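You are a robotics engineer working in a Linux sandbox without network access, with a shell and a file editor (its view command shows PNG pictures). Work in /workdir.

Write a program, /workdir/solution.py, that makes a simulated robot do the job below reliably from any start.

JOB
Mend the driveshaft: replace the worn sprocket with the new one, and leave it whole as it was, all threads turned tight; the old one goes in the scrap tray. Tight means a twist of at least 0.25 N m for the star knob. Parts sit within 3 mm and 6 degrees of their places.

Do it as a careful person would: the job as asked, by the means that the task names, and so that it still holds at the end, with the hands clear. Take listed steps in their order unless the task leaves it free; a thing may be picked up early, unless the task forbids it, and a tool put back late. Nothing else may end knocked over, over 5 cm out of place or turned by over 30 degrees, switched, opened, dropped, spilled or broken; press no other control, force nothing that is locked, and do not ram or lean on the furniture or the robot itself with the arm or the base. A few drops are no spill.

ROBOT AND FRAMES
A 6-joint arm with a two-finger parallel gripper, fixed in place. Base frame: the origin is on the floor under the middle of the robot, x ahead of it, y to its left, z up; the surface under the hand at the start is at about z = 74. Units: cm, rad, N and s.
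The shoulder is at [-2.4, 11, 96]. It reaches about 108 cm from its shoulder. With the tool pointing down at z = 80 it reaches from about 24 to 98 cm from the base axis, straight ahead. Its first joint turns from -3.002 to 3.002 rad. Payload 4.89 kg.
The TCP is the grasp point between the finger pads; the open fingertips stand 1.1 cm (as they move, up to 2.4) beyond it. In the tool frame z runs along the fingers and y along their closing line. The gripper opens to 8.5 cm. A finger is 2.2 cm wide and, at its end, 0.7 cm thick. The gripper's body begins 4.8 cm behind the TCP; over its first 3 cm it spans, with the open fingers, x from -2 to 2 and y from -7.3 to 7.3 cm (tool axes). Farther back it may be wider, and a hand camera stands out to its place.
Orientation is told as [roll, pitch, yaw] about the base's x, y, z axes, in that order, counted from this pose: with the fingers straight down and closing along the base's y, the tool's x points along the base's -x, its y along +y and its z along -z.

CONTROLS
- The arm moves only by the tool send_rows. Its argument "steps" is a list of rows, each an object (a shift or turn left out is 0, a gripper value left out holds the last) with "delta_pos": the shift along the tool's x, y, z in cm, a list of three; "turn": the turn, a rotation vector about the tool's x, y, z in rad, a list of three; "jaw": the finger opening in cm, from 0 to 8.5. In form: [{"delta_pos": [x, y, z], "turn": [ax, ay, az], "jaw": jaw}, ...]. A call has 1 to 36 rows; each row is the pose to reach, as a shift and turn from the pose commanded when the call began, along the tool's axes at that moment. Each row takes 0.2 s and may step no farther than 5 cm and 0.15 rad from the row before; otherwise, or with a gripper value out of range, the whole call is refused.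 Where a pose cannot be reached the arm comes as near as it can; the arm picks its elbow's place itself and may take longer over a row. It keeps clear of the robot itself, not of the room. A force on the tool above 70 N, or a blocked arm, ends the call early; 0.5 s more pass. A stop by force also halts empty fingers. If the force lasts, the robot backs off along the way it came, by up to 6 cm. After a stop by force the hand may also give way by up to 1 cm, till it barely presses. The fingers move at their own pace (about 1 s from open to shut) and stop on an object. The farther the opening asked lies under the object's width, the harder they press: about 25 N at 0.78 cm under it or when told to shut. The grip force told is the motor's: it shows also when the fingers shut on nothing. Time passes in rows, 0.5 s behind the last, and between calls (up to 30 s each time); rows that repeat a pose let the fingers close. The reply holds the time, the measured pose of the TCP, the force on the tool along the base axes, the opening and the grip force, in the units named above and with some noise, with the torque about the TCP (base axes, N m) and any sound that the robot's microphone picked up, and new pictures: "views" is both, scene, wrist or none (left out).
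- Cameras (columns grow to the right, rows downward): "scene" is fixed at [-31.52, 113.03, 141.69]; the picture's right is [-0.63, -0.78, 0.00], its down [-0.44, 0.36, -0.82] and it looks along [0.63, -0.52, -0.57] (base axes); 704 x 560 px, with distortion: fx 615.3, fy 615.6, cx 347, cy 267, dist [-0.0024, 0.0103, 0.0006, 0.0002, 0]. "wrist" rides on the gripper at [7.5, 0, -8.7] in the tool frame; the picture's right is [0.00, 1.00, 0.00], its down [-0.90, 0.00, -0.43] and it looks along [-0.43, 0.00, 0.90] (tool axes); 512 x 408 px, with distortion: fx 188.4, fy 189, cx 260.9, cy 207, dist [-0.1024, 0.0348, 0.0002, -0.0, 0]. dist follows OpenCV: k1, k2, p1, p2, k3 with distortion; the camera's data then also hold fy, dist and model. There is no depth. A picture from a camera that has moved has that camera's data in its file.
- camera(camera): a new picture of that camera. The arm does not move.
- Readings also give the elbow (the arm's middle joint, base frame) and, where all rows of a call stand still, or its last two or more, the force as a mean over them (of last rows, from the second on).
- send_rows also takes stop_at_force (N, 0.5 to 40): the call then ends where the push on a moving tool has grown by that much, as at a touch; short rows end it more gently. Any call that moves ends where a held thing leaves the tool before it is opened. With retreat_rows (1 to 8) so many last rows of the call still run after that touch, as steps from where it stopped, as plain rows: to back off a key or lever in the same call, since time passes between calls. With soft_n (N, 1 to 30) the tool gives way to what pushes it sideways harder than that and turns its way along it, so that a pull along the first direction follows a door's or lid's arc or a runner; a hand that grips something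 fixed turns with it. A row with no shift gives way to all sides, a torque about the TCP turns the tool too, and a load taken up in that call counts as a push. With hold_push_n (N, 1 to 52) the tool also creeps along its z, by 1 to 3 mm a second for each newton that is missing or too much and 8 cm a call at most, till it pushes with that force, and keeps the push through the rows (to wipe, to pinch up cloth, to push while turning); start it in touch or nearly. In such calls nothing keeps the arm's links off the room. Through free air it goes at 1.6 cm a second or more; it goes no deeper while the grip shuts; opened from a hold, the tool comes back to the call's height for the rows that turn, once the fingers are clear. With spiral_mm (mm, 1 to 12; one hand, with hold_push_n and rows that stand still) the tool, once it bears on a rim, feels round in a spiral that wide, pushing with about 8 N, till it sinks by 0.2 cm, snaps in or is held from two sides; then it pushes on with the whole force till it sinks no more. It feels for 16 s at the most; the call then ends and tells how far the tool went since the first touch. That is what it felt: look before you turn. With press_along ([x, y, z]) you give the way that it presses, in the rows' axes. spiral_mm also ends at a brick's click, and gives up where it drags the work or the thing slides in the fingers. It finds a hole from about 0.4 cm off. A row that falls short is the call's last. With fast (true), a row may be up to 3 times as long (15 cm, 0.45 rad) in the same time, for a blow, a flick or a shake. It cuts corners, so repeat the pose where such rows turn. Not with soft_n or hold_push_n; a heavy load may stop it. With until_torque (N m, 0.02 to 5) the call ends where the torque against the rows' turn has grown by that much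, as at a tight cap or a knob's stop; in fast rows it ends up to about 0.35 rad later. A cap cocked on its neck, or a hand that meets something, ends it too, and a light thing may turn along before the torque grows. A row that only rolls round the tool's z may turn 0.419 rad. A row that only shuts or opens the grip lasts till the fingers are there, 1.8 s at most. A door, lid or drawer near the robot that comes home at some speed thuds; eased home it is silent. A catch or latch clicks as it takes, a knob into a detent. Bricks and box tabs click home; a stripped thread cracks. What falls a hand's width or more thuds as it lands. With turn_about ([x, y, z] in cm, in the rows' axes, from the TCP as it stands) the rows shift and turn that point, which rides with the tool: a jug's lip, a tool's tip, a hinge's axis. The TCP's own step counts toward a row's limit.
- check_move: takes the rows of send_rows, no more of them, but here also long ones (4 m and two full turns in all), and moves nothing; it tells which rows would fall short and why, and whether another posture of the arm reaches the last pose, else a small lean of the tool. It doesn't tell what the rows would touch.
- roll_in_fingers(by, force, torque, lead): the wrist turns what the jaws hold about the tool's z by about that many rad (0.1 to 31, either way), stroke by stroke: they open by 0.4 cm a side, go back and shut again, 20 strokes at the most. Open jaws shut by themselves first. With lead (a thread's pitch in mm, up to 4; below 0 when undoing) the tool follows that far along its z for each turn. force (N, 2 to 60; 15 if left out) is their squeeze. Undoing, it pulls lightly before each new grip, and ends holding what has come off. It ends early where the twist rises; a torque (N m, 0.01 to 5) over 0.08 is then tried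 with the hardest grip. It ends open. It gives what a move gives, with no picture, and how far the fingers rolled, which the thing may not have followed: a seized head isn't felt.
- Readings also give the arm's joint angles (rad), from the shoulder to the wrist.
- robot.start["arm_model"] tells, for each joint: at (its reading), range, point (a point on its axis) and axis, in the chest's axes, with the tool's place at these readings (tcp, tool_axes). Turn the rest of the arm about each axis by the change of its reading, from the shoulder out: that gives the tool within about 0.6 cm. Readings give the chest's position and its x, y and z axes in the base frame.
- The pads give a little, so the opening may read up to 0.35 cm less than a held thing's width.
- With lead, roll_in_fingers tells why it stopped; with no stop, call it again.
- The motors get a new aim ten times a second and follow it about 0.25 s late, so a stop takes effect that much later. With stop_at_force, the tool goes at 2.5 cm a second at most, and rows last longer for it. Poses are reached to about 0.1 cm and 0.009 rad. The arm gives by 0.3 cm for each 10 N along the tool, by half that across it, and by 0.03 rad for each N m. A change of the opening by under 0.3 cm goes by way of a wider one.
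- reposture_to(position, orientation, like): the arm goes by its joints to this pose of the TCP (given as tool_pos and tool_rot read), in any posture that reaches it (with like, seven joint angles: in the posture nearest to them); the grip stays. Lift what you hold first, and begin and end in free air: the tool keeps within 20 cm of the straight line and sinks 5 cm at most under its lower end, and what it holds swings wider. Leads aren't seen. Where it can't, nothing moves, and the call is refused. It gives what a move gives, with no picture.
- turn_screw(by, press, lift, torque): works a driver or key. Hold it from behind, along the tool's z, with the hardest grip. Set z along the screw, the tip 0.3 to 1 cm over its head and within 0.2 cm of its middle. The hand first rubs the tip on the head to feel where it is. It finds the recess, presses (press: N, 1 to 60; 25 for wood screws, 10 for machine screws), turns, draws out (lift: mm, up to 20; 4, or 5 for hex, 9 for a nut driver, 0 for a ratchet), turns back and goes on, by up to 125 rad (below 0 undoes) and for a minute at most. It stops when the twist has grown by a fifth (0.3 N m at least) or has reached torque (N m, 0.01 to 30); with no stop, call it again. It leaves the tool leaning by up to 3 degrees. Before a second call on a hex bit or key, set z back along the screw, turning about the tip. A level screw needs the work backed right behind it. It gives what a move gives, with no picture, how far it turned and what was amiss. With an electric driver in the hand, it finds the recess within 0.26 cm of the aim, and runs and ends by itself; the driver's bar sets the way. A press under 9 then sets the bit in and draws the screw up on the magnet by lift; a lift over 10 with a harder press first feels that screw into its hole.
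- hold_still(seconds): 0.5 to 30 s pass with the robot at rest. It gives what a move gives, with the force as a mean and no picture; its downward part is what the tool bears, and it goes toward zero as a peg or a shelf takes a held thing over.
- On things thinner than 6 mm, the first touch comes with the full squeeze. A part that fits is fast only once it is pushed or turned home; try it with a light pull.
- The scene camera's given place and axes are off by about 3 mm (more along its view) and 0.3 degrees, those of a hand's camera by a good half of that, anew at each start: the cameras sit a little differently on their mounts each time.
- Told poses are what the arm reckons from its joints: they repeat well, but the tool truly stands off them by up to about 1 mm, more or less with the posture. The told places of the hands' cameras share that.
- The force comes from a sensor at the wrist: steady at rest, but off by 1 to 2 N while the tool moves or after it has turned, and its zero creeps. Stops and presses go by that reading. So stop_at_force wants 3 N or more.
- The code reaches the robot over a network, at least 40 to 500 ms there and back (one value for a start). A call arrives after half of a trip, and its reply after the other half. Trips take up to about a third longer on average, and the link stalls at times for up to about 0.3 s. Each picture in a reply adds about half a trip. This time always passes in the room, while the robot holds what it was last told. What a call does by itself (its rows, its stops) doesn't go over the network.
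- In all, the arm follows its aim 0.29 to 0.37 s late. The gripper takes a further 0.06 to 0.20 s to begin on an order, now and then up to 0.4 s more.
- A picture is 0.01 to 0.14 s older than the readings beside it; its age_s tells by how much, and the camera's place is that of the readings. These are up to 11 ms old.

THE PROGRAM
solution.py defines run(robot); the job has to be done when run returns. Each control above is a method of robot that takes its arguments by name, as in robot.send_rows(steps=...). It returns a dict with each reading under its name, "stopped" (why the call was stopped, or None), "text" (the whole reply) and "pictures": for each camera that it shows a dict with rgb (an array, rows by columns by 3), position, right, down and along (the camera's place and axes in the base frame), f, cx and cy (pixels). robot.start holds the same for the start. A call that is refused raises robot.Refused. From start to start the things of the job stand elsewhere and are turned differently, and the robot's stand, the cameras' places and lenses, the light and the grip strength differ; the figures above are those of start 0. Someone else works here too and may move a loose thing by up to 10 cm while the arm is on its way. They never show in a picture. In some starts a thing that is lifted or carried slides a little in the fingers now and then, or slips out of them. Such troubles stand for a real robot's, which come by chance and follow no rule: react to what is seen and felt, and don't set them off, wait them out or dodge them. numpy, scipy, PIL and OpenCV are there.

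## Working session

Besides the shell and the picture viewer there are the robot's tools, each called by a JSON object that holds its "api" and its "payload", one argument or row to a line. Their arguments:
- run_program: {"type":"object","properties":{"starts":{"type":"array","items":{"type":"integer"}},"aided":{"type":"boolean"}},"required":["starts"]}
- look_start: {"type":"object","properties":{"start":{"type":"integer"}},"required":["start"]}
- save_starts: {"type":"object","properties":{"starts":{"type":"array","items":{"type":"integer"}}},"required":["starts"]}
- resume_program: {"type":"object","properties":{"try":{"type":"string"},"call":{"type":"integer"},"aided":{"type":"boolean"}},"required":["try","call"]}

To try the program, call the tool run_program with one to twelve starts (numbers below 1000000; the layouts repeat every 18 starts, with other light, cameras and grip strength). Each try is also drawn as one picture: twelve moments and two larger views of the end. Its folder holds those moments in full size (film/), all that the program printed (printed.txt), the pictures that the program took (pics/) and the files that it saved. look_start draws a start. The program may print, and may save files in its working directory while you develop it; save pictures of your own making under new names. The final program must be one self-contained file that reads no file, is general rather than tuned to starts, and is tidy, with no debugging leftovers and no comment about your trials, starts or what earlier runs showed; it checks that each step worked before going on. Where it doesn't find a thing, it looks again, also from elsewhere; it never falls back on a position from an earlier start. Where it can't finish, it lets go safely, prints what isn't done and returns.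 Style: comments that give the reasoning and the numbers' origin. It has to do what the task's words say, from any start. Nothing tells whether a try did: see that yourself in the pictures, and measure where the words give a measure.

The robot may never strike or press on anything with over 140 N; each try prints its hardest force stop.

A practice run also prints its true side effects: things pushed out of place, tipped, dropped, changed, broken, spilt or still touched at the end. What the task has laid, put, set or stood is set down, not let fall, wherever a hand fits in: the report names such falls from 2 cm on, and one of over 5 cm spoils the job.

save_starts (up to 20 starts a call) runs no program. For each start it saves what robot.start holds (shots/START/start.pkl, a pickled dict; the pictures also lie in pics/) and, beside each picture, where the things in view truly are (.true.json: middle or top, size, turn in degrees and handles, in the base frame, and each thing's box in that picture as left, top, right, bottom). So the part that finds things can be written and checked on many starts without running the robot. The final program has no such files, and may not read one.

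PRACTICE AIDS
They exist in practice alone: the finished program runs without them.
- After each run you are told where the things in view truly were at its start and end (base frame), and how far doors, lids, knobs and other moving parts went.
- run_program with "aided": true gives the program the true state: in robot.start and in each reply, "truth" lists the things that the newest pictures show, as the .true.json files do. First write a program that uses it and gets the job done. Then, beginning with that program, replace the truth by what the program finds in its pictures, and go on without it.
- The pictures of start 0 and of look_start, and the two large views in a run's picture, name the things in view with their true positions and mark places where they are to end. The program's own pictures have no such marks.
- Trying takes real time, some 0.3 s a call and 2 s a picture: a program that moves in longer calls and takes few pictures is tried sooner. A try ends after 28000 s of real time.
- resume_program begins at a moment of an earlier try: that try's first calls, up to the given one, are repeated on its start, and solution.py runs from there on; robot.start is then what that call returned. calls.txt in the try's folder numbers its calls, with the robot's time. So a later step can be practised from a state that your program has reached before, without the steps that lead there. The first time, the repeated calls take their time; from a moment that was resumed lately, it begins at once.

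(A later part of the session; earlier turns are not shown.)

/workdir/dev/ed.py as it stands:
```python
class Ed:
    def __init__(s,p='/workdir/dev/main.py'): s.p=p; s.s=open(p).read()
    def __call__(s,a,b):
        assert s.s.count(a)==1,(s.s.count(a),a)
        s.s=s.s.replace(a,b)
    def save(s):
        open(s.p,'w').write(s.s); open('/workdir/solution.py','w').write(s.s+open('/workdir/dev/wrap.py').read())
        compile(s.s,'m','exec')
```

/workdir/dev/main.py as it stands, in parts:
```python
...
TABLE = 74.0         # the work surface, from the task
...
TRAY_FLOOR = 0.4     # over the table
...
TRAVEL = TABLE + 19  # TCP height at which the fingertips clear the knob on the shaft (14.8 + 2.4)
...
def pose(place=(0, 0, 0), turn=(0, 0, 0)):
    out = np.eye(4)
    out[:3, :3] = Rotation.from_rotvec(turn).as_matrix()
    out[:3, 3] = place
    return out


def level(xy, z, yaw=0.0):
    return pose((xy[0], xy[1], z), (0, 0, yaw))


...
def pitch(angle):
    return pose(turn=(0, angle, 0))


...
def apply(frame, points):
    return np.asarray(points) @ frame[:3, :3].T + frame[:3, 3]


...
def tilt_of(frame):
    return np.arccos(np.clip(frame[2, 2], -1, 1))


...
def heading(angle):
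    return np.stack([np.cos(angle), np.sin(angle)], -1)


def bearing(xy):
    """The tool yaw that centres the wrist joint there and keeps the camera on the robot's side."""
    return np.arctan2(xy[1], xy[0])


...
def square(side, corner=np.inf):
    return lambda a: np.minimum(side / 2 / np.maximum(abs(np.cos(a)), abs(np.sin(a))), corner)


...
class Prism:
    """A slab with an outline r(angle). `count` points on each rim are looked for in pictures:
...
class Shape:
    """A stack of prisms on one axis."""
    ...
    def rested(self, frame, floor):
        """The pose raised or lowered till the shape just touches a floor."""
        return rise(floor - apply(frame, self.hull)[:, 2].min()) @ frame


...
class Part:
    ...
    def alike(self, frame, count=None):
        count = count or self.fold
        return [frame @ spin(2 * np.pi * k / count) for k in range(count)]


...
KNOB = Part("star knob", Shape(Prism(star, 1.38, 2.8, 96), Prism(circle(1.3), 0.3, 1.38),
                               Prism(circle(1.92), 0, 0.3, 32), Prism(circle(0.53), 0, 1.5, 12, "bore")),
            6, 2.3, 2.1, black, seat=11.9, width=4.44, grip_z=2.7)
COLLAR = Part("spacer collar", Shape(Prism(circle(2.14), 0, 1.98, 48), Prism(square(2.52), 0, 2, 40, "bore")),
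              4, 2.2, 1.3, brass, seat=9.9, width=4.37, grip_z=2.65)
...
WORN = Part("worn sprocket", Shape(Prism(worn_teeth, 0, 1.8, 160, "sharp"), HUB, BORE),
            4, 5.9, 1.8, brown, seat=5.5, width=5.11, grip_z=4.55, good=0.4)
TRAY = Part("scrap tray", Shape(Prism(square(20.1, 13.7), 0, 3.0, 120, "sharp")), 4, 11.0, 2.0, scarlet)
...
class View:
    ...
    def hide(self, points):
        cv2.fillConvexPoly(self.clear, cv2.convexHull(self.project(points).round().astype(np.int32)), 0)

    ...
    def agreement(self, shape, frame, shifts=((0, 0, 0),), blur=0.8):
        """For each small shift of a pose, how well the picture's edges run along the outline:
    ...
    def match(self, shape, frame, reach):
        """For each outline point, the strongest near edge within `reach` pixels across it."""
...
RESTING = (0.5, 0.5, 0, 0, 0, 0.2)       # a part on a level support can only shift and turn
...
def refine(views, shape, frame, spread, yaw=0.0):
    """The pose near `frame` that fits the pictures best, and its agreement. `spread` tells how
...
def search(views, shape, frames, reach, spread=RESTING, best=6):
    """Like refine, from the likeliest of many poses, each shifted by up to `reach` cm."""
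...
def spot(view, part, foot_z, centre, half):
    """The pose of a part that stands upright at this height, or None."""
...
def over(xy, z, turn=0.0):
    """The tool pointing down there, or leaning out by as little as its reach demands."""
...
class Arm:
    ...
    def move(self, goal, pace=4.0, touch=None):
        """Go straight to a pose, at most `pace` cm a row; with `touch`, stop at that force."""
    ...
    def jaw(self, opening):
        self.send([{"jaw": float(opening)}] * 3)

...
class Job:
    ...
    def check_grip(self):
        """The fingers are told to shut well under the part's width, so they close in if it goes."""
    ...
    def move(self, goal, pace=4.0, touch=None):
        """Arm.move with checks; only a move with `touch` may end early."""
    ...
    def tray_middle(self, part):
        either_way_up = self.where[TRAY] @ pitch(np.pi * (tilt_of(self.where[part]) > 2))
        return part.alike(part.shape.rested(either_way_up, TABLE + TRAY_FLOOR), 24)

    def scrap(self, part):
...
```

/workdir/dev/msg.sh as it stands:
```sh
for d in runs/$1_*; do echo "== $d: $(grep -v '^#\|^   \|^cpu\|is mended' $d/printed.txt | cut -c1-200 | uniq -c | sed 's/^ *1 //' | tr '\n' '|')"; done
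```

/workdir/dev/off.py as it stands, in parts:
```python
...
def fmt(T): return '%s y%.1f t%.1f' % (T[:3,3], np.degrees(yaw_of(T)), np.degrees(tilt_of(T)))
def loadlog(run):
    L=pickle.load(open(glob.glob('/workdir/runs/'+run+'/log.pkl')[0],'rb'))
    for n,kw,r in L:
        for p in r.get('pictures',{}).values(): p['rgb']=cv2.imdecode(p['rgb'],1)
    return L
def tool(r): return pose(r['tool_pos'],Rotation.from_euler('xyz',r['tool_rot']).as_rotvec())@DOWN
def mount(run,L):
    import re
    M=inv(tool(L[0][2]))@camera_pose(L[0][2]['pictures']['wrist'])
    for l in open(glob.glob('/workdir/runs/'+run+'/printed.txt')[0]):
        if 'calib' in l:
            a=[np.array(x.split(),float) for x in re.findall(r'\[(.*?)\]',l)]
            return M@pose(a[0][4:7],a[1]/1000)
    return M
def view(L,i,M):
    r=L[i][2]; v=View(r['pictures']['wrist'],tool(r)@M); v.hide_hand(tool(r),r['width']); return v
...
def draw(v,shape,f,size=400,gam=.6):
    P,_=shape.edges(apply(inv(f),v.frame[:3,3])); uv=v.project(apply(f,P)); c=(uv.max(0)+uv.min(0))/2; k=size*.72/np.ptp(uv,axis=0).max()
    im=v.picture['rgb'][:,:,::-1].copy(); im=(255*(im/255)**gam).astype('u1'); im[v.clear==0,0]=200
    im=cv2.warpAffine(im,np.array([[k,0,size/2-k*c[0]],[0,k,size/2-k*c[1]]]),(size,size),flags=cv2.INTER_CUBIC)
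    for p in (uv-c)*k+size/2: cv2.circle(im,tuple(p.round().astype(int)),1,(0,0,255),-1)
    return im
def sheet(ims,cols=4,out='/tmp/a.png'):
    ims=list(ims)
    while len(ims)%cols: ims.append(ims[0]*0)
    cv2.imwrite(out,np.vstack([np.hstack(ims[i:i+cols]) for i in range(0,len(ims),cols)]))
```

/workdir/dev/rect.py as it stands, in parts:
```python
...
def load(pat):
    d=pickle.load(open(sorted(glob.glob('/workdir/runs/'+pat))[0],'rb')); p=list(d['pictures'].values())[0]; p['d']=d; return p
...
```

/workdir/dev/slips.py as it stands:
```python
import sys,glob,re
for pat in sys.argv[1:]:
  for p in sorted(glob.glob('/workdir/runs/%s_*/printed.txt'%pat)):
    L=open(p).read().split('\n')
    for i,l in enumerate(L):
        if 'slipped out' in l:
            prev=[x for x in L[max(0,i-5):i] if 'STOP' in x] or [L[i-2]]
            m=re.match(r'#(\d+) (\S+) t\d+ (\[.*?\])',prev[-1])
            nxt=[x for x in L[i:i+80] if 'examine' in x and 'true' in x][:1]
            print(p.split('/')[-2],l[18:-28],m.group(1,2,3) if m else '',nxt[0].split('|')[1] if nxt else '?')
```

```bash
cd /workdir && cat > dev/scores.py <<'EOF'
import sys,re,glob,collections,numpy as np
S=collections.defaultdict(list)
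for b in sys.argv[1:]:
    for f in glob.glob(f'/workdir/runs/{b}_*/printed.txt'):
        for l in open(f):
            m=re.match(r'\s+(fit|search) (\w+ ?\w*) (\S+>\S+) score (\S+)',l)
            if m and 'spot_fallen' not in l: S[(m[2],'>'.join(m[3].split('>')[-4:-1]))].append(float(m[4]))
for k in sorted(S):
    a=np.sort(S[k]); print(k[0],k[1],len(a),a[:6],'med',np.median(a).round(2))
EOF
python dev/scores.py 014 015 020 | cut -c1-150
```

```text
new sprocket find>recognise 39 [0.74 0.76 0.76 0.82 0.82 0.83] med 0.9
new sprocket line_up>held_pose>measure_held 107 [0.79 0.79 0.8  0.8  0.8  0.81] med 0.88
new sprocket slide_on>check_seated 35 [0.54 0.55 0.55 0.57 0.59 0.59] med 0.61
new sprocket slide_on>measure_held 35 [0.47 0.53 0.53 0.54 0.55 0.56] med 0.59
new sprocket still_there>recognise>spot 4 [0.81 0.87 0.87 0.89] med 0.87
new sprocket survey>recognise>spot 36 [0.68 0.7  0.71 0.71 0.72 0.72] med 0.76
new sprocket take 40 [0.89 0.89 0.9  0.9  0.91 0.91] med 0.93
new sprocket take>still_there>recognise 84 [-0.01  0.02  0.03  0.05  0.68  0.7 ] med 0.92
plate survey>find_shaft 36 [0.9  0.91 0.91 0.91 0.92 0.92] med 0.94
scrap tray check_scrap>find>recognise 70 [0.5  0.5  0.61 0.62 0.64 0.65] med 0.78
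scrap tray find>recognise>spot 1 [0.8] med 0.8
scrap tray scrap>recognise 37 [0.18 0.34 0.45 0.51 0.56 0.57] med 0.7
scrap tray scrap>recognise>spot 3 [0.84 0.94 0.94] med 0.94
scrap tray survey>recognise>spot 36 [0.86 0.86 0.87 0.87 0.88 0.88] med 0.9
spacer collar find>recognise 73 [0.89 0.9  0.91 0.91 0.92 0.92] med 0.93
spacer collar line_up>held_pose>measure_held 105 [0.62 0.63 0.63 0.65 0.66 0.67] med 0.76
spacer collar park>set_down>measure_held 70 [0.7  0.72 0.72 0.75 0.75 0.77] med 0.92
spacer collar park>still_there>recognise 35 [0.9  0.9  0.91 0.91 0.91 0.92] med 0.94
spacer collar slide_on>check_seated 35 [0.88 0.88 0.89 0.89 0.89 0.9 ] med 0.91
spacer collar slide_on>measure_held 35 [0.84 0.85 0.86 0.86 0.86 0.86] med 0.88
spacer collar still_there>recognise>spot 2 [0.97 0.99] med 0.98
spacer collar take 77 [0.83 0.85 0.86 0.86 0.86 0.86] med 0.9
spacer collar take>still_there>recognise 156 [0.15 0.16 0.85 0.86 0.88 0.88] med 0.94
star knob find>recognise 72 [0.68 0.69 0.7  0.71 0.71 0.71] med 0.79
star knob line_up>held_pose>measure_held 105 [0.74 0.74 0.75 0.76 0.77 0.77] med 0.83
star knob park>set_down>measure_held 72 [0.7  0.7  0.7  0.71 0.72 0.72] med 0.78
star knob park>still_there>recognise 36 [0.72 0.74 0.74 0.74 0.74 0.75] med 0.79
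star knob screw_on>check_seated 35 [0.78 0.79 0.79 0.79 0.8  0.81] med 0.82
star knob screw_on>grip_knob 210 [0.7  0.76 0.76 0.77 0.77 0.77] med 0.84
star knob screw_on>tighten>grip_knob 35 [0.79 0.79 0.8  0.8  0.8  0.81] med 0.82
star knob still_there>recognise>spot 1 [0.86] med 0.86
star knob survey>find_shaft>measure_shaft 36 [0.69 0.7  0.7  0.7  0.71 0.72] med 0.76
star knob take 35 [0.69 0.69 0.7  0.7  0.71 0.72] med 0.76
star knob take>still_there>recognise 71 [0.17 0.69 0.69 0.72 0.72 0.73] med 0.78
star knob unscrew>grip_knob 252 [0.76 0.76 0.76 0.77 0.78 0.78] med 0.85
worn sprocket check_scrap>find>recognise 22 [0.57 0.59 0.66 0.67 0.73 0.73] med 0.76
worn sprocket find>recognise 35 [0.52 0.53 0.54 0.55 0.55 0.55] med 0.57
worn sprocket inspect>check_scrap>spot 24 [0.7  0.71 0.72 0.73 0.73 0.73] med 0.77
worn sprocket scrap>check_scrap>spot 24 [0.7  0.71 0.72 0.73 0.73 0.74] med 0.76
worn sprocket scrap>set_down>measure_held 70 [0.52 0.54 0.58 0.58 0.6  0.61] med 0.8
worn sprocket take 39 [0.43 0.47 0.47 0.48 0.48 0.48] med 0.51
worn sprocket take>still_there>recognise 78 [0.46 0.46 0.48 0.49 0.5  0.5 ] med 0.57
```

```bash
cd /workdir && cat > /tmp/e.py <<'EOF'
import sys; sys.path.insert(0,'dev')
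from ed import Ed
rep=Ed()
rep("for view in views) < other.good]","for view in views) < other.good / 2]")
rep("grip_z=4.55, good=0.4)","grip_z=4.55, good=0.37)")
rep.save()
EOF
python /tmp/e.py; grep -h "scrap tray.*score 0.[1-5]" runs/020_*/printed.txt runs/01[45]_*/printed.txt /dev/null | cut -c1-150; grep -l "scrap tray.*score 0.[1-5]" runs/020_*/printed.txt runs/01[45]_*/printed.txt
```

```text
    fit scrap tray scrap>recognise>refine score 0.34 [25.45 78.55 74.  ] y45.2 t0.0 
    fit scrap tray scrap>recognise>refine score 0.45 [18.88 92.8  74.  ] y41.9 t0.0 
    fit scrap tray scrap>recognise>refine score 0.57 [29.85 88.91 74.  ] y45.5 t0.0 
    fit scrap tray check_scrap>find>recognise>refine score 0.50 [29.74 88.56 74.  ] y45.1 t0.0 
    fit scrap tray check_scrap>find>recognise>refine score 0.50 [29.75 88.52 74.  ] y45.4 t0.0 
    fit scrap tray scrap>recognise>refine score 0.18 [18.98 84.88 74.  ] y47.4 t0.0 
    fit scrap tray scrap>recognise>refine score 0.57 [26.07 86.13 74.  ] y44.1 t0.0 
    fit scrap tray scrap>recognise>refine score 0.51 [19.21 85.85 74.  ] y45.0 t0.0 | true [18.4, 86.3, 75.5] foot 74.0 y-45.0 t0
    fit scrap tray scrap>recognise>refine score 0.56 [25.99 78.44 74.  ] y41.0 t0.0 | true [25.5, 79.2, 75.5] foot 74.0 y-45.0 t0
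runs/020_start201/printed.txt
runs/020_start203/printed.txt
runs/020_start205/printed.txt
runs/020_start207/printed.txt
runs/020_start209/printed.txt
runs/014_start105/printed.txt
runs/015_start111/printed.txt
```

{"api": "run_program", "payload": {
  "starts": [208,212,213,214,215,216,217,220,221,223,226,244]
}}

```text
start 208: the program ran to its end; ended at 670 s after 385 calls; force stops 0; side effects: none; picture: runs/021_start208/film.png
truly, at the start (base frame, cm): new sprocket middle [47.3, 46.3, 76.2], turned -104.0 degrees; spacer collar middle [49.9, 71.1, 84.9], turned -45.0 degrees; star knob middle [49.9, 71.1, 87.3], turned -45.0 degrees; worn sprocket middle [49.9, 71.1, 81.7], turned -45.0 degrees; scrap tray top [29.0, 96.9, 74.4], turned -45.0 degrees
truly, at the end (base frame, cm): new sprocket middle [49.9, 71.0, 81.7], turned -135.0 degrees; spacer collar middle [49.9, 71.1, 84.9], turned -45.0 degrees; star knob middle [49.9, 71.1, 87.3], turned 99.0 degrees; worn sprocket middle [29.3, 96.8, 76.6], turned -23.0 degrees; scrap tray top [29.0, 96.9, 74.4], turned -45.0 degrees; scrap tray middle [29.0, 96.9, 75.5], turned -45.0 degrees; leaflet middle [64.9, 94.9, 87.3], turned -51.0 degrees

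start 212: the program ran to its end; ended at 648 s after 369 calls; force stops 0; side effects: none; picture: runs/021_start212/film.png
truly, at the start (base frame, cm): new sprocket middle [66.9, 53.7, 76.2], turned 143.0 degrees; spacer collar middle [46.3, 60.4, 84.9], turned -45.0 degrees; star knob middle [46.3, 60.4, 87.3], turned -45.0 degrees; worn sprocket middle [46.3, 60.4, 81.7], turned -45.0 degrees; scrap tray top [25.5, 86.3, 74.4], turned -45.0 degrees
truly, at the end (base frame, cm): new sprocket middle [46.3, 60.4, 81.7], turned 135.0 degrees; spacer collar middle [46.3, 60.4, 84.9], turned -45.0 degrees; star knob middle [46.3, 60.4, 87.3], turned 92.0 degrees; worn sprocket middle [26.5, 85.8, 76.6], turned -15.0 degrees; scrap tray top [25.5, 86.3, 74.4], turned -45.0 degrees; scrap tray middle [25.5, 86.3, 75.5], turned -45.0 degrees; leaflet middle [59.4, 97.0, 87.3], turned -46.0 degrees

start 213: the program ran to its end; ended at 736 s after 365 calls; force stops 0; side effects: none; picture: runs/021_start213/film.png
truly, at the start (base frame, cm): new sprocket middle [36.9, 38.4, 76.2], turned 68.0 degrees; spacer collar middle [39.3, 60.4, 84.9], turned -45.0 degrees; star knob middle [39.3, 60.4, 87.3], turned -45.0 degrees; worn sprocket middle [39.3, 60.4, 81.7], turned -45.0 degrees; scrap tray top [18.4, 86.3, 74.4], turned -45.0 degrees
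truly, at the end (base frame, cm): new sprocket middle [39.3, 60.4, 81.7], turned 45.0 degrees; spacer collar middle [39.3, 60.4, 84.9], turned -45.0 degrees; star knob middle [39.3, 60.4, 87.3], turned 101.0 degrees; worn sprocket middle [18.8, 86.4, 76.6], turned -15.0 degrees; scrap tray top [18.4, 86.3, 74.4], turned -45.0 degrees; scrap tray middle [18.4, 86.3, 75.5], turned -45.0 degrees

start 214: the program ran to its end; ended at 717 s after 364 calls; force stops 0; side effects: none; picture: runs/021_start214/film.png
truly, at the start (base frame, cm): new sprocket middle [58.8, 38.1, 76.2], turned 54.0 degrees; spacer collar middle [53.4, 60.4, 84.9], turned -45.0 degrees; star knob middle [53.4, 60.4, 87.3], turned -45.0 degrees; worn sprocket middle [53.4, 60.4, 81.7], turned -45.0 degrees; scrap tray top [32.5, 86.3, 74.4], turned -45.0 degrees
truly, at the end (base frame, cm): new sprocket middle [53.4, 60.5, 81.7], turned 45.0 degrees; spacer collar middle [53.4, 60.4, 84.9], turned -45.0 degrees; star knob middle [53.4, 60.4, 87.3], turned 91.0 degrees; worn sprocket middle [33.1, 86.3, 76.6], turned -30.0 degrees; scrap tray top [32.5, 86.3, 74.4], turned -45.0 degrees; scrap tray middle [32.5, 86.3, 75.5], turned -45.0 degrees

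start 215: the program ran to its end; ended at 779 s after 350 calls; force stops 0; side effects: none; picture: runs/021_start215/film.png
truly, at the start (base frame, cm): new sprocket middle [58.7, 42.2, 76.2], turned -147.0 degrees; spacer collar middle [46.3, 60.5, 84.9], turned -45.0 degrees; star knob middle [46.3, 60.5, 87.3], turned -45.0 degrees; worn sprocket middle [46.3, 60.5, 81.7], turned -45.0 degrees; scrap tray top [25.5, 86.3, 74.4], turned -45.0 degrees
truly, at the end (base frame, cm): new sprocket middle [46.4, 60.5, 81.7], turned -135.0 degrees; spacer collar middle [46.4, 60.5, 84.9], turned -45.0 degrees; star knob middle [46.3, 60.5, 87.3], turned 95.0 degrees; worn sprocket middle [25.9, 86.3, 76.6], turned -15.0 degrees; scrap tray top [25.5, 86.3, 74.4], turned -45.0 degrees; scrap tray middle [25.5, 86.3, 75.5], turned -45.0 degrees

start 216: the program ran to its end; ended at 778 s after 389 calls; force stops 0; side effects: none; picture: runs/021_start216/film.png
truly, at the start (base frame, cm): new sprocket middle [36.5, 43.2, 76.2], turned 131.0 degrees; spacer collar middle [39.2, 60.5, 84.9], turned -45.0 degrees; star knob middle [39.2, 60.5, 87.3], turned -45.0 degrees; worn sprocket middle [39.2, 60.5, 81.7], turned -45.0 degrees; scrap tray top [18.4, 86.3, 74.4], turned -45.0 degrees
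truly, at the end (base frame, cm): new sprocket middle [39.3, 60.5, 81.7], turned 135.0 degrees; spacer collar middle [39.3, 60.5, 84.9], turned -45.0 degrees; star knob middle [39.2, 60.5, 87.3], turned 99.0 degrees; worn sprocket middle [19.2, 85.9, 76.6], turned -15.0 degrees; scrap tray top [18.4, 86.3, 74.4], turned -45.0 degrees; scrap tray middle [18.4, 86.3, 75.5], turned -45.0 degrees

start 217: the program ran to its end; ended at 776 s after 368 calls; force stops 0; side effects: none; picture: runs/021_start217/film.png
truly, at the start (base frame, cm): new sprocket middle [48.8, 39.1, 76.2], turned 102.0 degrees; spacer collar middle [35.7, 56.9, 84.9], turned -45.0 degrees; star knob middle [35.7, 56.9, 87.3], turned -45.0 degrees; worn sprocket middle [35.7, 56.9, 81.7], turned -45.0 degrees; scrap tray top [14.9, 82.7, 74.4], turned -45.0 degrees
truly, at the end (base frame, cm): new sprocket middle [35.8, 56.9, 81.7], turned 135.0 degrees; spacer collar middle [35.7, 56.9, 84.9], turned -45.0 degrees; star knob middle [35.7, 56.9, 87.3], turned 101.0 degrees; worn sprocket middle [14.8, 83.2, 76.6], turned -15.0 degrees; scrap tray top [14.9, 82.7, 74.4], turned -45.0 degrees; scrap tray middle [14.9, 82.7, 75.5], turned -45.0 degrees; leaflet middle [43.2, 90.4, 87.3], turned -47.0 degrees

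start 220: the program ran to its end; ended at 824 s after 381 calls; force stops 0; side effects: none; picture: runs/021_start220/film.png
truly, at the start (base frame, cm): new sprocket middle [70.8, 54.5, 76.2], turned -113.0 degrees; spacer collar middle [53.4, 67.5, 84.9], turned -45.0 degrees; star knob middle [53.4, 67.5, 87.3], turned -45.0 degrees; worn sprocket middle [53.4, 67.5, 81.7], turned -45.0 degrees; scrap tray top [32.5, 93.3, 74.4], turned -45.0 degrees
truly, at the end (base frame, cm): new sprocket middle [53.4, 67.5, 81.7], turned -135.0 degrees; spacer collar middle [53.4, 67.5, 84.9], turned -45.0 degrees; star knob middle [53.4, 67.5, 87.3], turned 92.0 degrees; worn sprocket middle [32.8, 93.1, 76.6], turned -21.0 degrees; scrap tray top [32.5, 93.3, 74.4], turned -45.0 degrees; scrap tray middle [32.5, 93.3, 75.5], turned -45.0 degrees

start 221: the program ran to its end; ended at 926 s after 427 calls; force stops 0; side effects: none; picture: runs/021_start221/film.png
truly, at the start (base frame, cm): new sprocket middle [60.8, 65.2, 76.2], turned 22.0 degrees; spacer collar middle [39.3, 67.5, 84.9], turned -45.0 degrees; star knob middle [39.3, 67.5, 87.3], turned -45.0 degrees; worn sprocket middle [39.3, 67.5, 81.7], turned -45.0 degrees; scrap tray top [18.4, 93.3, 74.4], turned -45.0 degrees
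truly, at the end (base frame, cm): new sprocket middle [39.3, 67.5, 81.7], turned 45.0 degrees; spacer collar middle [39.2, 67.5, 84.9], turned -45.0 degrees; star knob middle [39.3, 67.5, 87.3], turned 106.0 degrees; worn sprocket middle [18.7, 93.2, 76.6], turned -45.0 degrees; scrap tray top [18.4, 93.3, 74.4], turned -45.0 degrees; scrap tray middle [18.4, 93.3, 75.5], turned -45.0 degrees; leaflet middle [44.3, 98.7, 87.3], turned -44.0 degrees

start 223: the program ran to its end; ended at 694 s after 357 calls; force stops 0; side effects: none; picture: runs/021_start223/film.png
truly, at the start (base frame, cm): new sprocket middle [49.4, 35.8, 76.2], turned 13.0 degrees; spacer collar middle [49.9, 64.0, 84.9], turned -45.0 degrees; star knob middle [49.9, 64.0, 87.3], turned -45.0 degrees; worn sprocket middle [49.9, 64.0, 81.7], turned -45.0 degrees; scrap tray top [29.0, 89.8, 74.4], turned -45.0 degrees
truly, at the end (base frame, cm): new sprocket middle [49.9, 64.0, 81.7], turned 45.0 degrees; spacer collar middle [49.9, 64.0, 84.9], turned -45.0 degrees; star knob middle [49.9, 64.0, 87.3], turned 96.0 degrees; worn sprocket middle [30.2, 88.6, 76.6], turned -30.0 degrees; scrap tray top [29.0, 89.8, 74.4], turned -45.0 degrees; scrap tray middle [29.0, 89.8, 75.5], turned -45.0 degrees

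start 226: the program ran to its end; ended at 646 s after 354 calls; force stops 0; side effects: none; picture: runs/021_start226/film.png
truly, at the start (base frame, cm): new sprocket middle [47.3, 46.3, 76.2], turned -104.0 degrees; spacer collar middle [49.9, 71.1, 84.9], turned -45.0 degrees; star knob middle [49.9, 71.1, 87.3], turned -45.0 degrees; worn sprocket middle [49.9, 71.1, 81.7], turned -45.0 degrees; scrap tray top [29.0, 96.9, 74.4], turned -45.0 degrees
truly, at the end (base frame, cm): new sprocket middle [49.9, 71.1, 81.7], turned -135.0 degrees; spacer collar middle [49.9, 71.1, 84.9], turned -46.0 degrees; star knob middle [49.9, 71.1, 87.3], turned 103.0 degrees; worn sprocket middle [29.3, 96.6, 76.6], turned -24.0 degrees; scrap tray top [29.0, 96.9, 74.4], turned -45.0 degrees; scrap tray middle [29.0, 96.9, 75.5], turned -45.0 degrees; leaflet middle [64.9, 94.9, 87.3], turned -51.0 degrees

start 244: the program ran to its end; ended at 667 s after 398 calls; force stops 0; side effects: none; picture: runs/021_start244/film.png
truly, at the start (base frame, cm): new sprocket middle [47.3, 46.3, 76.2], turned -104.0 degrees; spacer collar middle [49.9, 71.1, 84.9], turned -45.0 degrees; star knob middle [49.9, 71.1, 87.3], turned -45.0 degrees; worn sprocket middle [49.9, 71.1, 81.7], turned -45.0 degrees; scrap tray top [29.0, 96.9, 74.4], turned -45.0 degrees
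truly, at the end (base frame, cm): new sprocket middle [49.9, 71.1, 81.7], turned -135.0 degrees; spacer collar middle [49.9, 71.0, 84.9], turned -45.0 degrees; star knob middle [49.9, 71.1, 87.3], turned 100.0 degrees; worn sprocket middle [29.3, 96.7, 76.6], turned -23.0 degrees; scrap tray top [29.0, 96.9, 74.4], turned -45.0 degrees; scrap tray middle [29.0, 96.9, 75.5], turned -45.0 degrees; leaflet middle [64.9, 94.9, 87.3], turned -51.0 degrees
```

```bash
cd /workdir && sh dev/msg.sh 021; grep -B1 "scrap tray" runs/021_start223/printed.txt | grep -v '^--' | cut -c1-140; grep -A12 -B3 "worn sprocket slipped" runs/020_start205/printed.txt | cut -c1-150 | head -8;  grep "spot_fallen" runs/020_start205/printed.txt | cut -c1-150 | head -3
```

```text
== runs/021_start208: Trying again: the new sprocket is not where it was seen.|The star knob is tight with 0.42 N m.|
== runs/021_start212: The star knob is tight with 0.63 N m.|
== runs/021_start213: Trying again: the new sprocket is not where it was seen.|The star knob is tight with 0.45 N m.|
== runs/021_start214: The star knob is tight with 0.42 N m.|
== runs/021_start215: The star knob is tight with 0.47 N m.|
== runs/021_start216: The star knob is tight with 0.51 N m.|
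== runs/021_start217: Trying again: the spacer collar slipped out of the fingers.|The star knob is tight with 0.41 N m.|
== runs/021_start220: The star knob is tight with 0.44 N m.|
== runs/021_start221: Trying again: the worn sprocket slipped out of the fingers.|Trying again: the spacer collar slipped out of the fingers.|Trying again: the spacer collar is not where it was seen.|The star knob is tight with 0.47 N m.|
== runs/021_start223: The star knob is tight with 0.40 N m.|
== runs/021_start226: Trying again: the star knob is not where it was seen.|The star knob is tight with 0.41 N m.|
== runs/021_start244: The star knob is tight with 0.48 N m.|
    calib [ 0.18  0.33  0.   -0.02  0.1   0.11 -0.57] [-2.48  1.45  0.48] [0.99 0.84 0.99 0.81 0.99 0.76]
    search scrap tray survey>recognise>spot>search score 0.92 [29.8  88.67 74.  ] y45.0 t0.0 
#137 scrap>look_past>look>look t292 [29.72, 88.41, 93.11] [-0.002, -0.171, 1.043] F [-0.4, 0.4, -3.4] Tz 0.0 w 5.12 25.6  
    fit scrap tray scrap>recognise>refine score 0.63 [30.19 88.56 74.  ] y45.2 t0.0 
#148 check_scrap>find>look>look t312 [30.2, 88.55, 92.95] [-0.002, -0.152, 1.239] F [0.5, 0.1, -0.7] Tz 0.02 w 7.29 0.1  
    fit scrap tray check_scrap>find>recognise>refine score 0.67 [30.34 88.49 74.  ] y45.0 t0.0 
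#354 check_scrap>find>look>look t690 [30.43, 88.49, 93.11] [0.0, -0.155, 1.241] F [1.1, -0.3, -0.6] Tz 0.01 w 6.63 0.1  
    fit scrap tray check_scrap>find>recognise>refine score 0.66 [30.55 88.7  74.  ] y45.1 t0.0 
#126 scrap>travel t266 [46.98, 67.13, 93.27] [-0.007, -0.175, 0.782] F [-0.7, 0.3, -0.2] Tz 0.0 w 3.57 0.1 STOP stopped in row 5: the held thing left 
#127 scrap>travel>wait t267 [47.23, 66.84, 93.27] [-0.007, -0.175, 0.78] F [-0.2, 0.6, 0.2] Tz -0.02 w 3.57 0.1  
#128 scrap>travel>check_grip>jaw t270 [47.22, 66.84, 93.27] [-0.007, -0.175, 0.78] F [0.0, 0.7, 0.0] Tz -0.02 w 8.53 0.0  
Trying again: the worn sprocket slipped out of the fingers.
#129 find>examine>travel t271 [47.44, 66.99, 95.97] [-0.004, -0.002, 0.955] F [-0.3, -0.5, 0.1] Tz -0.01 w 8.53 0.0  
#130 find>examine>look>look t272 [47.44, 67.01, 96.02] [-0.004, -0.002, 0.955] F [-0.4, -0.7, 0.3] Tz 0.0 w 8.53 0.1  
#131 find>examine>look_round>travel t274 [47.44, 67.01, 96.01] [-0.002, 0.002, 2.557] F [-1.9, -4.7, 2.1] Tz -0.05 w 8.53 0.0  
#132 find>examine>look_round>travel t275 [47.42, 66.9, 96.0] [-0.002, 0.002, 2.557] F [-1.8, -4.6, 2.1] Tz -0.04 w 8.53 0.0  
    search worn sprocket find>examine>spot_fallen>search score 0.06 [58.09 80.16 79.93] y37.8 t0.0 
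    search worn sprocket find>examine>spot_fallen>search score 0.09 [58.9  77.43 84.33] y-37.3 t180.0 
    search worn sprocket find>examine>spot_fallen>search score 0.11 [58.31 79.07 81.13] y123.8 t17.9 
```

```bash
cd /workdir && cat > /tmp/q.py <<'EOF'
import sys,re,glob; sys.path.insert(0,'/workdir/dev')
from off import *
run='021_start223'; L=loadlog(run); M=mount(run,L)
T=level((29.0,89.8),74,np.radians(45))
i0=[i for i,(n,k,r) in enumerate(L) if i and 'wrist' in r.get('pictures',{})][0]
ims=[]
for i in (i0,137,148,354):
    v=view(L,i,M); f,s=refine([v],TRAY.shape,T,RESTING); print(i,v.agreement(TRAY.shape,T),fmt(f),s)
    g,s=search([v],TRAY.shape,[level((29.8,88.67),74,np.radians(45))],2.0); print('  ',fmt(g),s)
    ims.append(draw(v,TRAY.shape,T,400,1))
sheet(ims,4)
EOF
python /tmp/q.py; grep "worn sprocket.*score 0.[4-9]" runs/020_start205/printed.txt | cut -c1-150 | sed -n 5,9p
```

```text
4 [0.92] [29.2  89.48 74.  ] y45.1 t0.0 0.9252761126628853
   [29.22 89.48 74.  ] y45.0 t0.0 0.9280226979726368
137 [0.55] [28.97 90.21 74.  ] y45.0 t0.0 0.5490338372006145
   [28.97 90.21 74.  ] y45.0 t0.0 0.5483834348702505
148 [0.95] [28.98 90.24 74.  ] y44.9 t0.0 0.8914790959937021
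   [29.46 89.76 74.  ] y45.0 t0.0 0.8081088955631243
354 [0.95] [28.99 90.24 74.  ] y45.0 t0.0 0.9041046451801656
   [29.46 89.77 74.  ] y45.0 t0.0 0.8237561434884826
    search worn sprocket find>examine>spot_fallen>search score 0.64 [41.   86.25 76.45] y-39.3 t21.7 
    search worn sprocket find>examine>spot_fallen>search score 0.73 [41.01 86.26 76.41] y-22.7 t22.0 
    fit worn sprocket take>still_there>recognise>refine score 0.74 [41.03 86.28 76.41] y-22.3 t22.0 
    fit worn sprocket take>still_there>recognise>refine score 0.75 [40.99 86.28 76.41] y-22.6 t22.0 
    search worn sprocket take>search score 0.78 [41.   86.24 76.41] y-22.5 t22.0 
```

View /tmp/a.png

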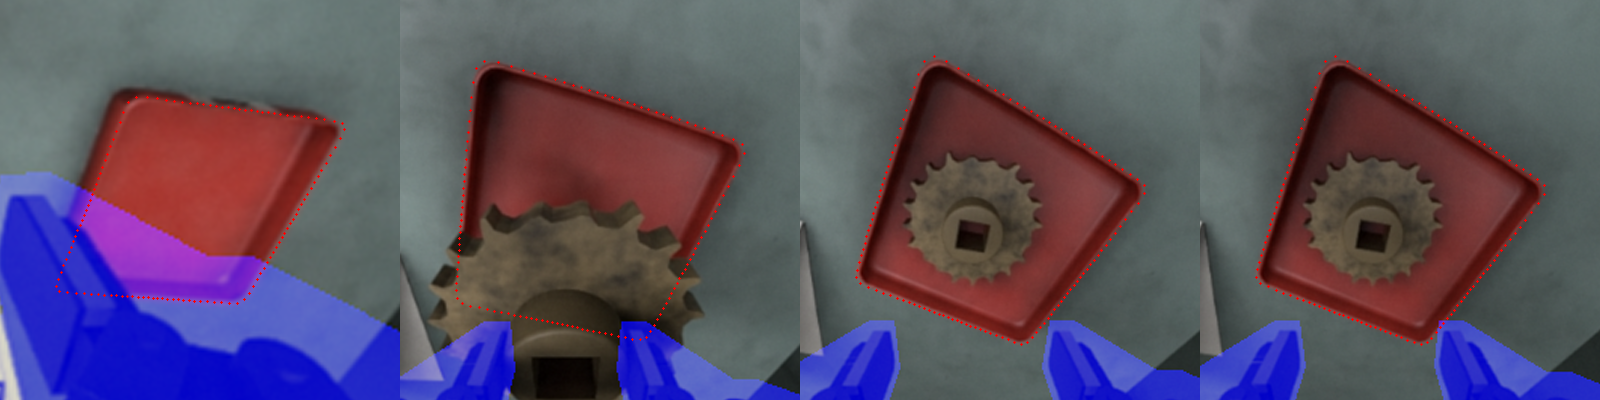

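```bash
cd /workdir && cat > /tmp/q.py <<'EOF'
import sys,re,glob; sys.path.insert(0,'/workdir/dev')
from off import *
trays={200:(18.4,86.3),201:(25.5,79.2),203:(18.4,93.3),207:(18.4,86.3),209:(25.5,86.3),211:(32.5,86.3),212:(25.5,86.3),216:(18.4,86.3),217:(14.9,82.7),220:(32.5,93.3),223:(29,89.8),226:(29,96.9)}
D=[]
for n,xy in trays.items():
    run=f'02?_start{n}'; L=loadlog(run); M=mount(run,L)
    T=level(xy,74,np.radians(45))
    P=open(glob.glob('/workdir/runs/'+run+'/printed.txt')[0]).read()
    i0=[i for i,(n_,k,r) in enumerate(L) if i and 'wrist' in r.get('pictures',{})][0]
    i1=int(re.search(r'#(\d+) scrap>look_past',P)[1]); i2=int(re.search(r'#(\d+) check_scrap>find>look',P)[1])
    vs=[view(L,i,M) for i in (i0,i1,i2)]
    t=tool(L[i1][2]); vs[1].hide(apply(level(t[:2,3],t[2,3]-4.6),WORN.shape.hull*1.1))
    D.append((T,vs))
pickle.dump(D,open('/tmp/trays.pkl','wb'))
for rim in ('sharp','round'):
  for side in (20.1,19.7,19.4,19.1):
    sh=Shape(Prism(square(side,side*.682),0,3.0,120,rim)); out=[]
    for T,vs in D:
        row=[]
        for v in vs:
            f,s=refine([v],sh,T,RESTING); row+= [norm(f[:2,3]-T[:2,3]),s]
        out.append(row)
    print(rim,side,np.mean(out,0),np.max(out,0)[::2],np.min(out,0)[1::2])
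EOF
python /tmp/q.py
```

```text
sharp 20.1 [0.31 0.89 0.41 0.93 0.37 0.83] [0.4  0.54 0.46] [0.86 0.88 0.74]
sharp 19.7 [0.3  0.86 0.18 0.98 0.17 0.97] [0.43 0.28 0.25] [0.79 0.97 0.96]
sharp 19.4 [0.4  0.79 0.07 0.98 0.06 0.98] [0.54 0.18 0.15] [0.76 0.97 0.97]
sharp 19.1 [0.55 0.75 0.26 0.96 0.24 0.92] [0.66 0.35 0.33] [0.69 0.94 0.85]
round 20.1 [0.58 0.83 0.41 0.93 0.37 0.83] [0.81 0.54 0.46] [0.78 0.88 0.74]
round 19.7 [0.5  0.86 0.17 0.98 0.17 0.97] [0.75 0.28 0.25] [0.81 0.96 0.96]
round 19.4 [0.37 0.86 0.07 0.98 0.06 0.98] [0.67 0.25 0.15] [0.82 0.97 0.97]
round 19.1 [0.25 0.86 0.23 0.95 0.24 0.92] [0.47 0.3  0.33] [0.82 0.84 0.85]
```

```bash
cd /workdir && cat > /tmp/q.py <<'EOF'
import sys,re,glob; sys.path.insert(0,'/workdir/dev')
from off import *
D=pickle.load(open('/tmp/trays.pkl','rb'))
for rim,low,corner,h in (('sharp',0,13.2,3),('round',0,13.2,3),('round',0.4,13.2,3),('round',0.8,13.2,3),('round',0.4,13.0,3),('round',0.4,13.4,3)):
    TRAY.shape=Shape(Prism(square(19.4,corner),low,h,120,rim)); out=[]
    for T,vs in D:
        f=spot(vs[0],TRAY,74,T[:2,3]+(21,-26),55); row=[norm(f[:2,3]-T[:2,3]),vs[0].agreement(TRAY.shape,f)[0]]
        for v in vs[1:]:
            f,s=refine([v],TRAY.shape,f,RESTING); row+= [norm(f[:2,3]-T[:2,3]),s]
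        out.append(row)
    print(rim,low,corner,np.mean(out,0),np.max(out,0)[::2],np.min(out,0)[1::2])
EOF
python /tmp/q.py
```

```text
sharp 0 13.2 [1.7  0.82 1.42 0.65 1.28 0.72] [2.87 2.87 2.65] [0.78 0.37 0.43]
round 0 13.2 [0.41 0.86 0.38 0.93 0.39 0.93] [0.7  0.72 0.77] [0.83 0.89 0.85]
round 0.4 13.2 [0.33 0.87 0.22 0.94 0.19 0.96] [0.63 0.64 0.63] [0.83 0.86 0.89]
round 0.8 13.2 [0.34 0.87 0.32 0.93 0.28 0.95] [0.49 0.66 0.67] [0.82 0.84 0.89]
round 0.4 13.0 [0.19 0.86 0.08 0.97 0.08 0.96] [0.36 0.28 0.31] [0.82 0.96 0.94]
round 0.4 13.4 [0.45 0.89 0.4  0.93 0.4  0.93] [0.6  0.66 0.66] [0.85 0.87 0.86]
```

```bash
cd /workdir && cat > /tmp/e.py <<'EOF'
import sys; sys.path.insert(0,'dev')
from ed import Ed
rep=Ed()
rep('Prism(square(20.1, 13.7), 0, 3.0, 120, "sharp")','Prism(square(19.4, 13.0), TRAY_FLOOR, 3.0, 120)')
rep('"""The tray is 19.4 wide inside."""','"""The tray is 18.8 wide inside."""')
rep('< 9.7 - margin','< 9.4 - margin')
rep('self.where[WORN][:3, 3], 5.5)','self.where[WORN][:3, 3], 5.2)')
rep.save()
EOF
python /tmp/e.py; cat dev/inject.py; cat dev/inj.sh; python dev/slips.py 020 021 | cut -c1-220
```

```text
# ---- development only: lets parts go on purpose, to exercise the recovery
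_take=Job.take; _left={WORN:2,NEW:1}; _rng=[None]
def take(self,part,goals):
    if _rng[0] is None: _rng[0]=np.random.default_rng(int(_log.start['pictures']['wrist']['rgb'].sum()))
    rng=_rng[0]; up=tilt_of(self.where[part])<0.3
    _take(self,part,goals)
    if _left.get(part) and up:
        _left[part]-=1; t=self.arm.tool; d=rng.choice([0.3,1,2.5,8] if part is WORN else [0.3,1,8]); a=bearing(self.axis)+np.pi+rng.uniform(-1.5,1.5)
        self.arm.move(pose(np.r_[self.axis+d*heading(a)-(t@self.in_hand)[:2,3],0])@t)
        print('INJECT',part.name,d)
        self.arm.jaw(part.width+1); self.arm.jaw(part.width-1.6); self.check_grip()
Job.take=take
_steps=Job.steps
Job.steps=lambda self:_steps(self)[:5]
for d in runs/$1_*; do echo "== $d"; grep '^[A-Z]\|spot_fallen' $d/printed.txt | awk '/spot_fallen/{s=$0; sub(/.*score /,"",s); if(s+0>b){b=s+0;l=s}; next} {if(l)print "     "l; l="";b=0; print}' | sed 's/Trying again: the //' | cut -c1-150 | uniq -c | sed 's/^ *1 //' | grep -v 'slipped out' ; done
020_start202 spacer collar ('102', 'park>travel', '[53.5, 67.46, 91.04]') ?
020_start203 spacer collar ('101', 'take>lift>along_shaft', '[39.28, 67.45, 89.5]') ?
020_start203 worn sprocket ('151', 'take>lift>along_shaft', '[39.08, 67.15, 88.48]') ?
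020_start204 new sprocket ('161', 'take>lift', '[62.95, 42.86, 90.86]') ?
020_start205 worn sprocket ('126', 'scrap>travel', '[46.98, 67.13, 93.27]') ?
020_start208 spacer collar ('106', 'park>travel', '[31.29, 67.51, 91.06]') ?
021_start217 spacer collar ('101', 'take>lift>along_shaft', '[35.74, 56.92, 89.08]') ?
021_start221 worn sprocket ('130', 'scrap>travel', '[20.58, 89.6, 93.51]') ?
021_start221 spacer collar ('201', 'take>lift', '[39.66, 48.52, 91.01]') ?
```

```bash
cd /workdir && cat > /tmp/e.py <<'EOF'
import sys; sys.path.insert(0,'dev')
from ed import Ed
rep=Ed()
rep('''        either_way_up = self.where[TRAY] @ pitch(np.pi * (tilt_of(self.where[part]) > 2))
        return part.alike(part.shape.rested(either_way_up, TABLE + TRAY_FLOOR), 24)
''','''        middle = self.where[TRAY]
        if tilt_of(self.where[part]) > 2:  # upside down it is gripped straight, so it leans with the hand
            middle = over(middle[:2, 3], TRAVEL + 2)
        return part.alike(part.shape.rested(middle, TABLE + TRAY_FLOOR), 24)
''')
rep.save()
EOF
python /tmp/e.py; sh dev/inj.sh 019 | head -30
cat > dev/inject.py <<'EOF'

# ---- development only: lets parts go on purpose, to exercise the recovery
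_take=Job.take; _left={WORN:3,COLLAR:1}; _rng=[None]
def take(self,part,goals):
    if _rng[0] is None: _rng[0]=np.random.default_rng(int(_log.start['pictures']['wrist']['rgb'].sum()))
    rng=_rng[0]; up=tilt_of(self.where[part])<1
    _take(self,part,goals)
    if _left.get(part) and up:
        _left[part]-=1; t=self.arm.tool; a=bearing(self.axis)+np.pi+rng.uniform(-1,1)
        xy=self.axis+rng.uniform(2.5,4.5)*heading(a) if part is WORN else self.where[KNOB][:2,3]+rng.uniform(1.5,3.5)*heading(rng.uniform(0,6.3))
        self.arm.move(pose(np.r_[xy-(t@self.in_hand)[:2,3],0])@t)
        print('INJECT',part.name)
        self.arm.jaw(part.width+1); self.arm.jaw(part.width-1.6); self.check_grip()
Job.take=take
EOF
cat dev/main.py dev/wrap.py dev/inject.py > solution.py
```

```text
== runs/019_start0
INJECT worn sprocket 8.0
     0.71 [62.24 41.87 78.47] y176.3 t179.5 | true [62.2, 41.9, 76.2] foot 74.0 y176.0 t180
INJECT new sprocket 0.3
     0.91 [61.71 10.13 78.4 ] y-45.1 t180.0 | true [61.7, 10.1, 76.2] foot 74.0 y135.0 t180
Stopped: the new sprocket lies so that it cannot be gripped. Not done: fit the new sprocket.
== runs/019_start1
INJECT worn sprocket 0.3
     0.69 [35.55 56.93 85.36] y-139.2 t33.4 | true [34.3, 57.0, 87.2] foot 80.6 y-49.0 t33
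INJECT new sprocket 1.0
     0.58 [47.69 68.88 87.42] y-60.6 t82.4 | true [21.7, 47.6, 76.3] foot 73.8 y128.0 t177
new sprocket is not where it was seen.
     0.89 [21.7 47.6 78.4] y-51.8 t180.0 | true [21.7, 47.6, 76.3] foot 73.8 y128.0 t177
Stopped: the new sprocket lies so that it cannot be gripped. Not done: fit the new sprocket.
== runs/019_start3
INJECT worn sprocket 8.0
     0.67 [33.64 55.92 75.  ] y134.0 t8.1 | true [33.4, 56.1, 77.2] foot 73.8 y-46.0 t9
INJECT worn sprocket 0.3
     0.71 [46.37 52.96 85.3 ] y-34.9 t27.0 | true [46.7, 52.0, 87.2] foot 81.4 y-28.0 t27
INJECT new sprocket 8.0
     0.84 [45.86 40.06 75.86] y72.0 t2.7 | true [46.0, 40.1, 78.0] foot 75.5 y-18.0 t3
The drive shaft is mended.
== runs/019_start4
INJECT worn sprocket 2.5
     0.70 [41.88 75.35 78.4 ] y-3.6 t180.0 | true [41.9, 75.3, 76.2] foot 74.0 y177.0 t180
Stopped: the worn sprocket lies so that it cannot be gripped. Not done: put the worn sprocket in the scrap tray; fit the new sprocket.
== runs/019_start5
INJECT worn sprocket 1.0
     0.74 [21.   57.91 78.48] y-98.3 t179.1 | true [21.0, 57.9, 76.2] foot 74.0 y-8.0 t180
Stopped: the worn sprocket lies so that it cannot be gripped. Not done: put the worn sprocket in the scrap tray; fit the new sprocket.
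```

{"api": "run_program", "payload": {
  "starts": [208,202,203,205,220,226,221,200],
  "aided": true
}}

```text
start 208: the program ran to its end; ended at 934 s after 482 calls; force stops 0; side effects: none; picture: runs/022_start208/film.png
truly, at the start (base frame, cm): new sprocket middle [47.3, 46.3, 76.2], turned -104.0 degrees; spacer collar middle [49.9, 71.1, 84.9], turned -45.0 degrees; star knob middle [49.9, 71.1, 87.3], turned -45.0 degrees; worn sprocket middle [49.9, 71.1, 81.7], turned -45.0 degrees; scrap tray top [29.0, 96.9, 74.4], turned -45.0 degrees
truly, at the end (base frame, cm): new sprocket middle [49.9, 71.0, 81.7], turned -135.0 degrees; spacer collar middle [49.8, 71.0, 84.9], turned 135.0 degrees; star knob middle [49.9, 71.1, 87.3], turned 97.0 degrees; worn sprocket middle [29.7, 96.9, 76.6], turned -107.0 degrees; scrap tray top [29.0, 96.9, 74.4], turned -45.0 degrees; scrap tray middle [29.0, 96.9, 75.5], turned -45.0 degrees; leaflet middle [64.9, 94.9, 87.3], turned -51.0 degrees

start 202: the program ran to its end; ended at 761 s after 309 calls; force stops 0; side effects: drive worn was dropped, not set down; picture: runs/022_start202/film.png
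truly, at the start (base frame, cm): new sprocket middle [70.8, 54.5, 76.2], turned -113.0 degrees; spacer collar middle [53.4, 67.5, 84.9], turned -45.0 degrees; star knob middle [53.4, 67.5, 87.3], turned -45.0 degrees; worn sprocket middle [53.4, 67.5, 81.7], turned -45.0 degrees; scrap tray top [32.5, 93.3, 74.4], turned -45.0 degrees
truly, at the end (base frame, cm): new sprocket middle [70.9, 54.5, 76.2], turned -113.0 degrees; spacer collar middle [51.7, 47.8, 75.0], turned -125.0 degrees; star knob middle [37.6, 51.3, 75.4], turned 79.0 degrees; worn sprocket middle [58.5, 53.6, 76.7], turned -113.0 degrees; scrap tray top [32.5, 93.3, 74.4], turned -45.0 degrees

start 203: the program ran to its end; ended at 536 s after 242 calls; force stops 0; side effects: drive worn on the floor; drive worn was dropped, not set down; picture: runs/022_start203/film.png
truly, at the start (base frame, cm): new sprocket middle [60.8, 65.2, 76.2], turned 22.0 degrees; spacer collar middle [39.3, 67.5, 84.9], turned -45.0 degrees; star knob middle [39.3, 67.5, 87.3], turned -45.0 degrees; worn sprocket middle [39.3, 67.5, 81.7], turned -45.0 degrees; scrap tray top [18.4, 93.3, 74.4], turned -45.0 degrees
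truly, at the end (base frame, cm): new sprocket middle [60.8, 65.2, 76.2], turned 22.0 degrees; spacer collar middle [39.3, 48.5, 75.0], turned -60.0 degrees; star knob middle [27.9, 53.3, 75.4], turned 89.0 degrees; scrap tray top [18.4, 93.3, 74.4], turned -45.0 degrees; leaflet middle [44.3, 98.7, 87.3], turned -44.0 degrees

start 205: the program ran to its end; ended at 995 s after 493 calls; force stops 0; side effects: none; picture: runs/022_start205/film.png
truly, at the start (base frame, cm): new sprocket middle [49.4, 35.8, 76.2], turned 13.0 degrees; spacer collar middle [49.9, 64.0, 84.9], turned -45.0 degrees; star knob middle [49.9, 64.0, 87.3], turned -45.0 degrees; worn sprocket middle [49.9, 64.0, 81.7], turned -45.0 degrees; scrap tray top [29.0, 89.8, 74.4], turned -45.0 degrees
truly, at the end (base frame, cm): new sprocket middle [49.9, 64.0, 81.7], turned 45.0 degrees; spacer collar middle [49.9, 64.0, 84.9], turned -45.0 degrees; star knob middle [49.9, 64.0, 87.3], turned 96.0 degrees; worn sprocket middle [29.7, 89.4, 76.6], turned -1.0 degrees; scrap tray top [29.0, 89.8, 74.4], turned -45.0 degrees; scrap tray middle [29.0, 89.8, 75.5], turned -45.0 degrees

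start 220: the program ran to its end; ended at 554 s after 216 calls; force stops 0; side effects: drive collar on the floor; picture: runs/022_start220/film.png
truly, at the start (base frame, cm): new sprocket middle [70.8, 54.5, 76.2], turned -113.0 degrees; spacer collar middle [53.4, 67.5, 84.9], turned -45.0 degrees; star knob middle [53.4, 67.5, 87.3], turned -45.0 degrees; worn sprocket middle [53.4, 67.5, 81.7], turned -45.0 degrees; scrap tray top [32.5, 93.3, 74.4], turned -45.0 degrees
truly, at the end (base frame, cm): new sprocket middle [70.8, 54.5, 76.2], turned -113.0 degrees; star knob middle [42.9, 55.0, 75.4], turned 90.0 degrees; worn sprocket middle [53.4, 67.5, 81.7], turned -45.0 degrees; leaflet middle [73.6, 88.7, 87.3], turned -36.0 degrees

start 226: the program ran to its end; ended at 870 s after 440 calls; force stops 0; side effects: none; picture: runs/022_start226/film.png
truly, at the start (base frame, cm): new sprocket middle [47.3, 46.3, 76.2], turned -104.0 degrees; spacer collar middle [49.9, 71.1, 84.9], turned -45.0 degrees; star knob middle [49.9, 71.1, 87.3], turned -45.0 degrees; worn sprocket middle [49.9, 71.1, 81.7], turned -45.0 degrees; scrap tray top [29.0, 96.9, 74.4], turned -45.0 degrees
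truly, at the end (base frame, cm): new sprocket middle [49.9, 71.1, 81.7], turned -135.0 degrees; spacer collar middle [49.9, 71.1, 84.9], turned -46.0 degrees; star knob middle [49.9, 71.1, 87.3], turned 101.0 degrees; worn sprocket middle [29.5, 97.0, 76.6], turned 4.0 degrees; scrap tray top [29.0, 96.9, 74.4], turned -45.0 degrees; scrap tray middle [29.0, 96.9, 75.5], turned -45.0 degrees; leaflet middle [64.9, 94.9, 87.3], turned -51.0 degrees

start 221: the program ran to its end; ended at 470 s after 191 calls; force stops 0; side effects: drive collar on the floor; picture: runs/022_start221/film.png
truly, at the start (base frame, cm): new sprocket middle [60.8, 65.2, 76.2], turned 22.0 degrees; spacer collar middle [39.3, 67.5, 84.9], turned -45.0 degrees; star knob middle [39.3, 67.5, 87.3], turned -45.0 degrees; worn sprocket middle [39.3, 67.5, 81.7], turned -45.0 degrees; scrap tray top [18.4, 93.3, 74.4], turned -45.0 degrees
truly, at the end (base frame, cm): new sprocket middle [60.8, 65.2, 76.2], turned 22.0 degrees; star knob middle [29.8, 54.1, 75.4], turned 120.0 degrees; worn sprocket middle [39.2, 67.5, 81.7], turned -45.0 degrees; scrap tray top [18.4, 93.3, 74.4], turned -45.0 degrees; leaflet middle [44.3, 98.7, 87.3], turned -44.0 degrees

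start 200: the program ran to its end; ended at 1146 s after 502 calls; force stops 0; side effects: none; picture: runs/022_start200/film.png
truly, at the start (base frame, cm): new sprocket middle [59.8, 43.9, 76.2], turned -143.0 degrees; spacer collar middle [39.2, 60.5, 84.9], turned -45.0 degrees; star knob middle [39.2, 60.5, 87.3], turned -45.0 degrees; worn sprocket middle [39.2, 60.5, 81.7], turned -45.0 degrees; scrap tray top [18.4, 86.3, 74.4], turned -45.0 degrees
truly, at the end (base frame, cm): new sprocket middle [39.2, 60.5, 81.7], turned -135.0 degrees; spacer collar middle [39.2, 60.5, 84.9], turned 45.0 degrees; star knob middle [39.2, 60.5, 87.3], turned 100.0 degrees; worn sprocket middle [18.5, 86.3, 76.6], turned -102.0 degrees; scrap tray top [18.4, 86.3, 74.4], turned -45.0 degrees; scrap tray middle [18.4, 86.3, 75.5], turned -45.0 degrees; leaflet middle [52.1, 94.4, 87.3], turned -41.0 degrees
```

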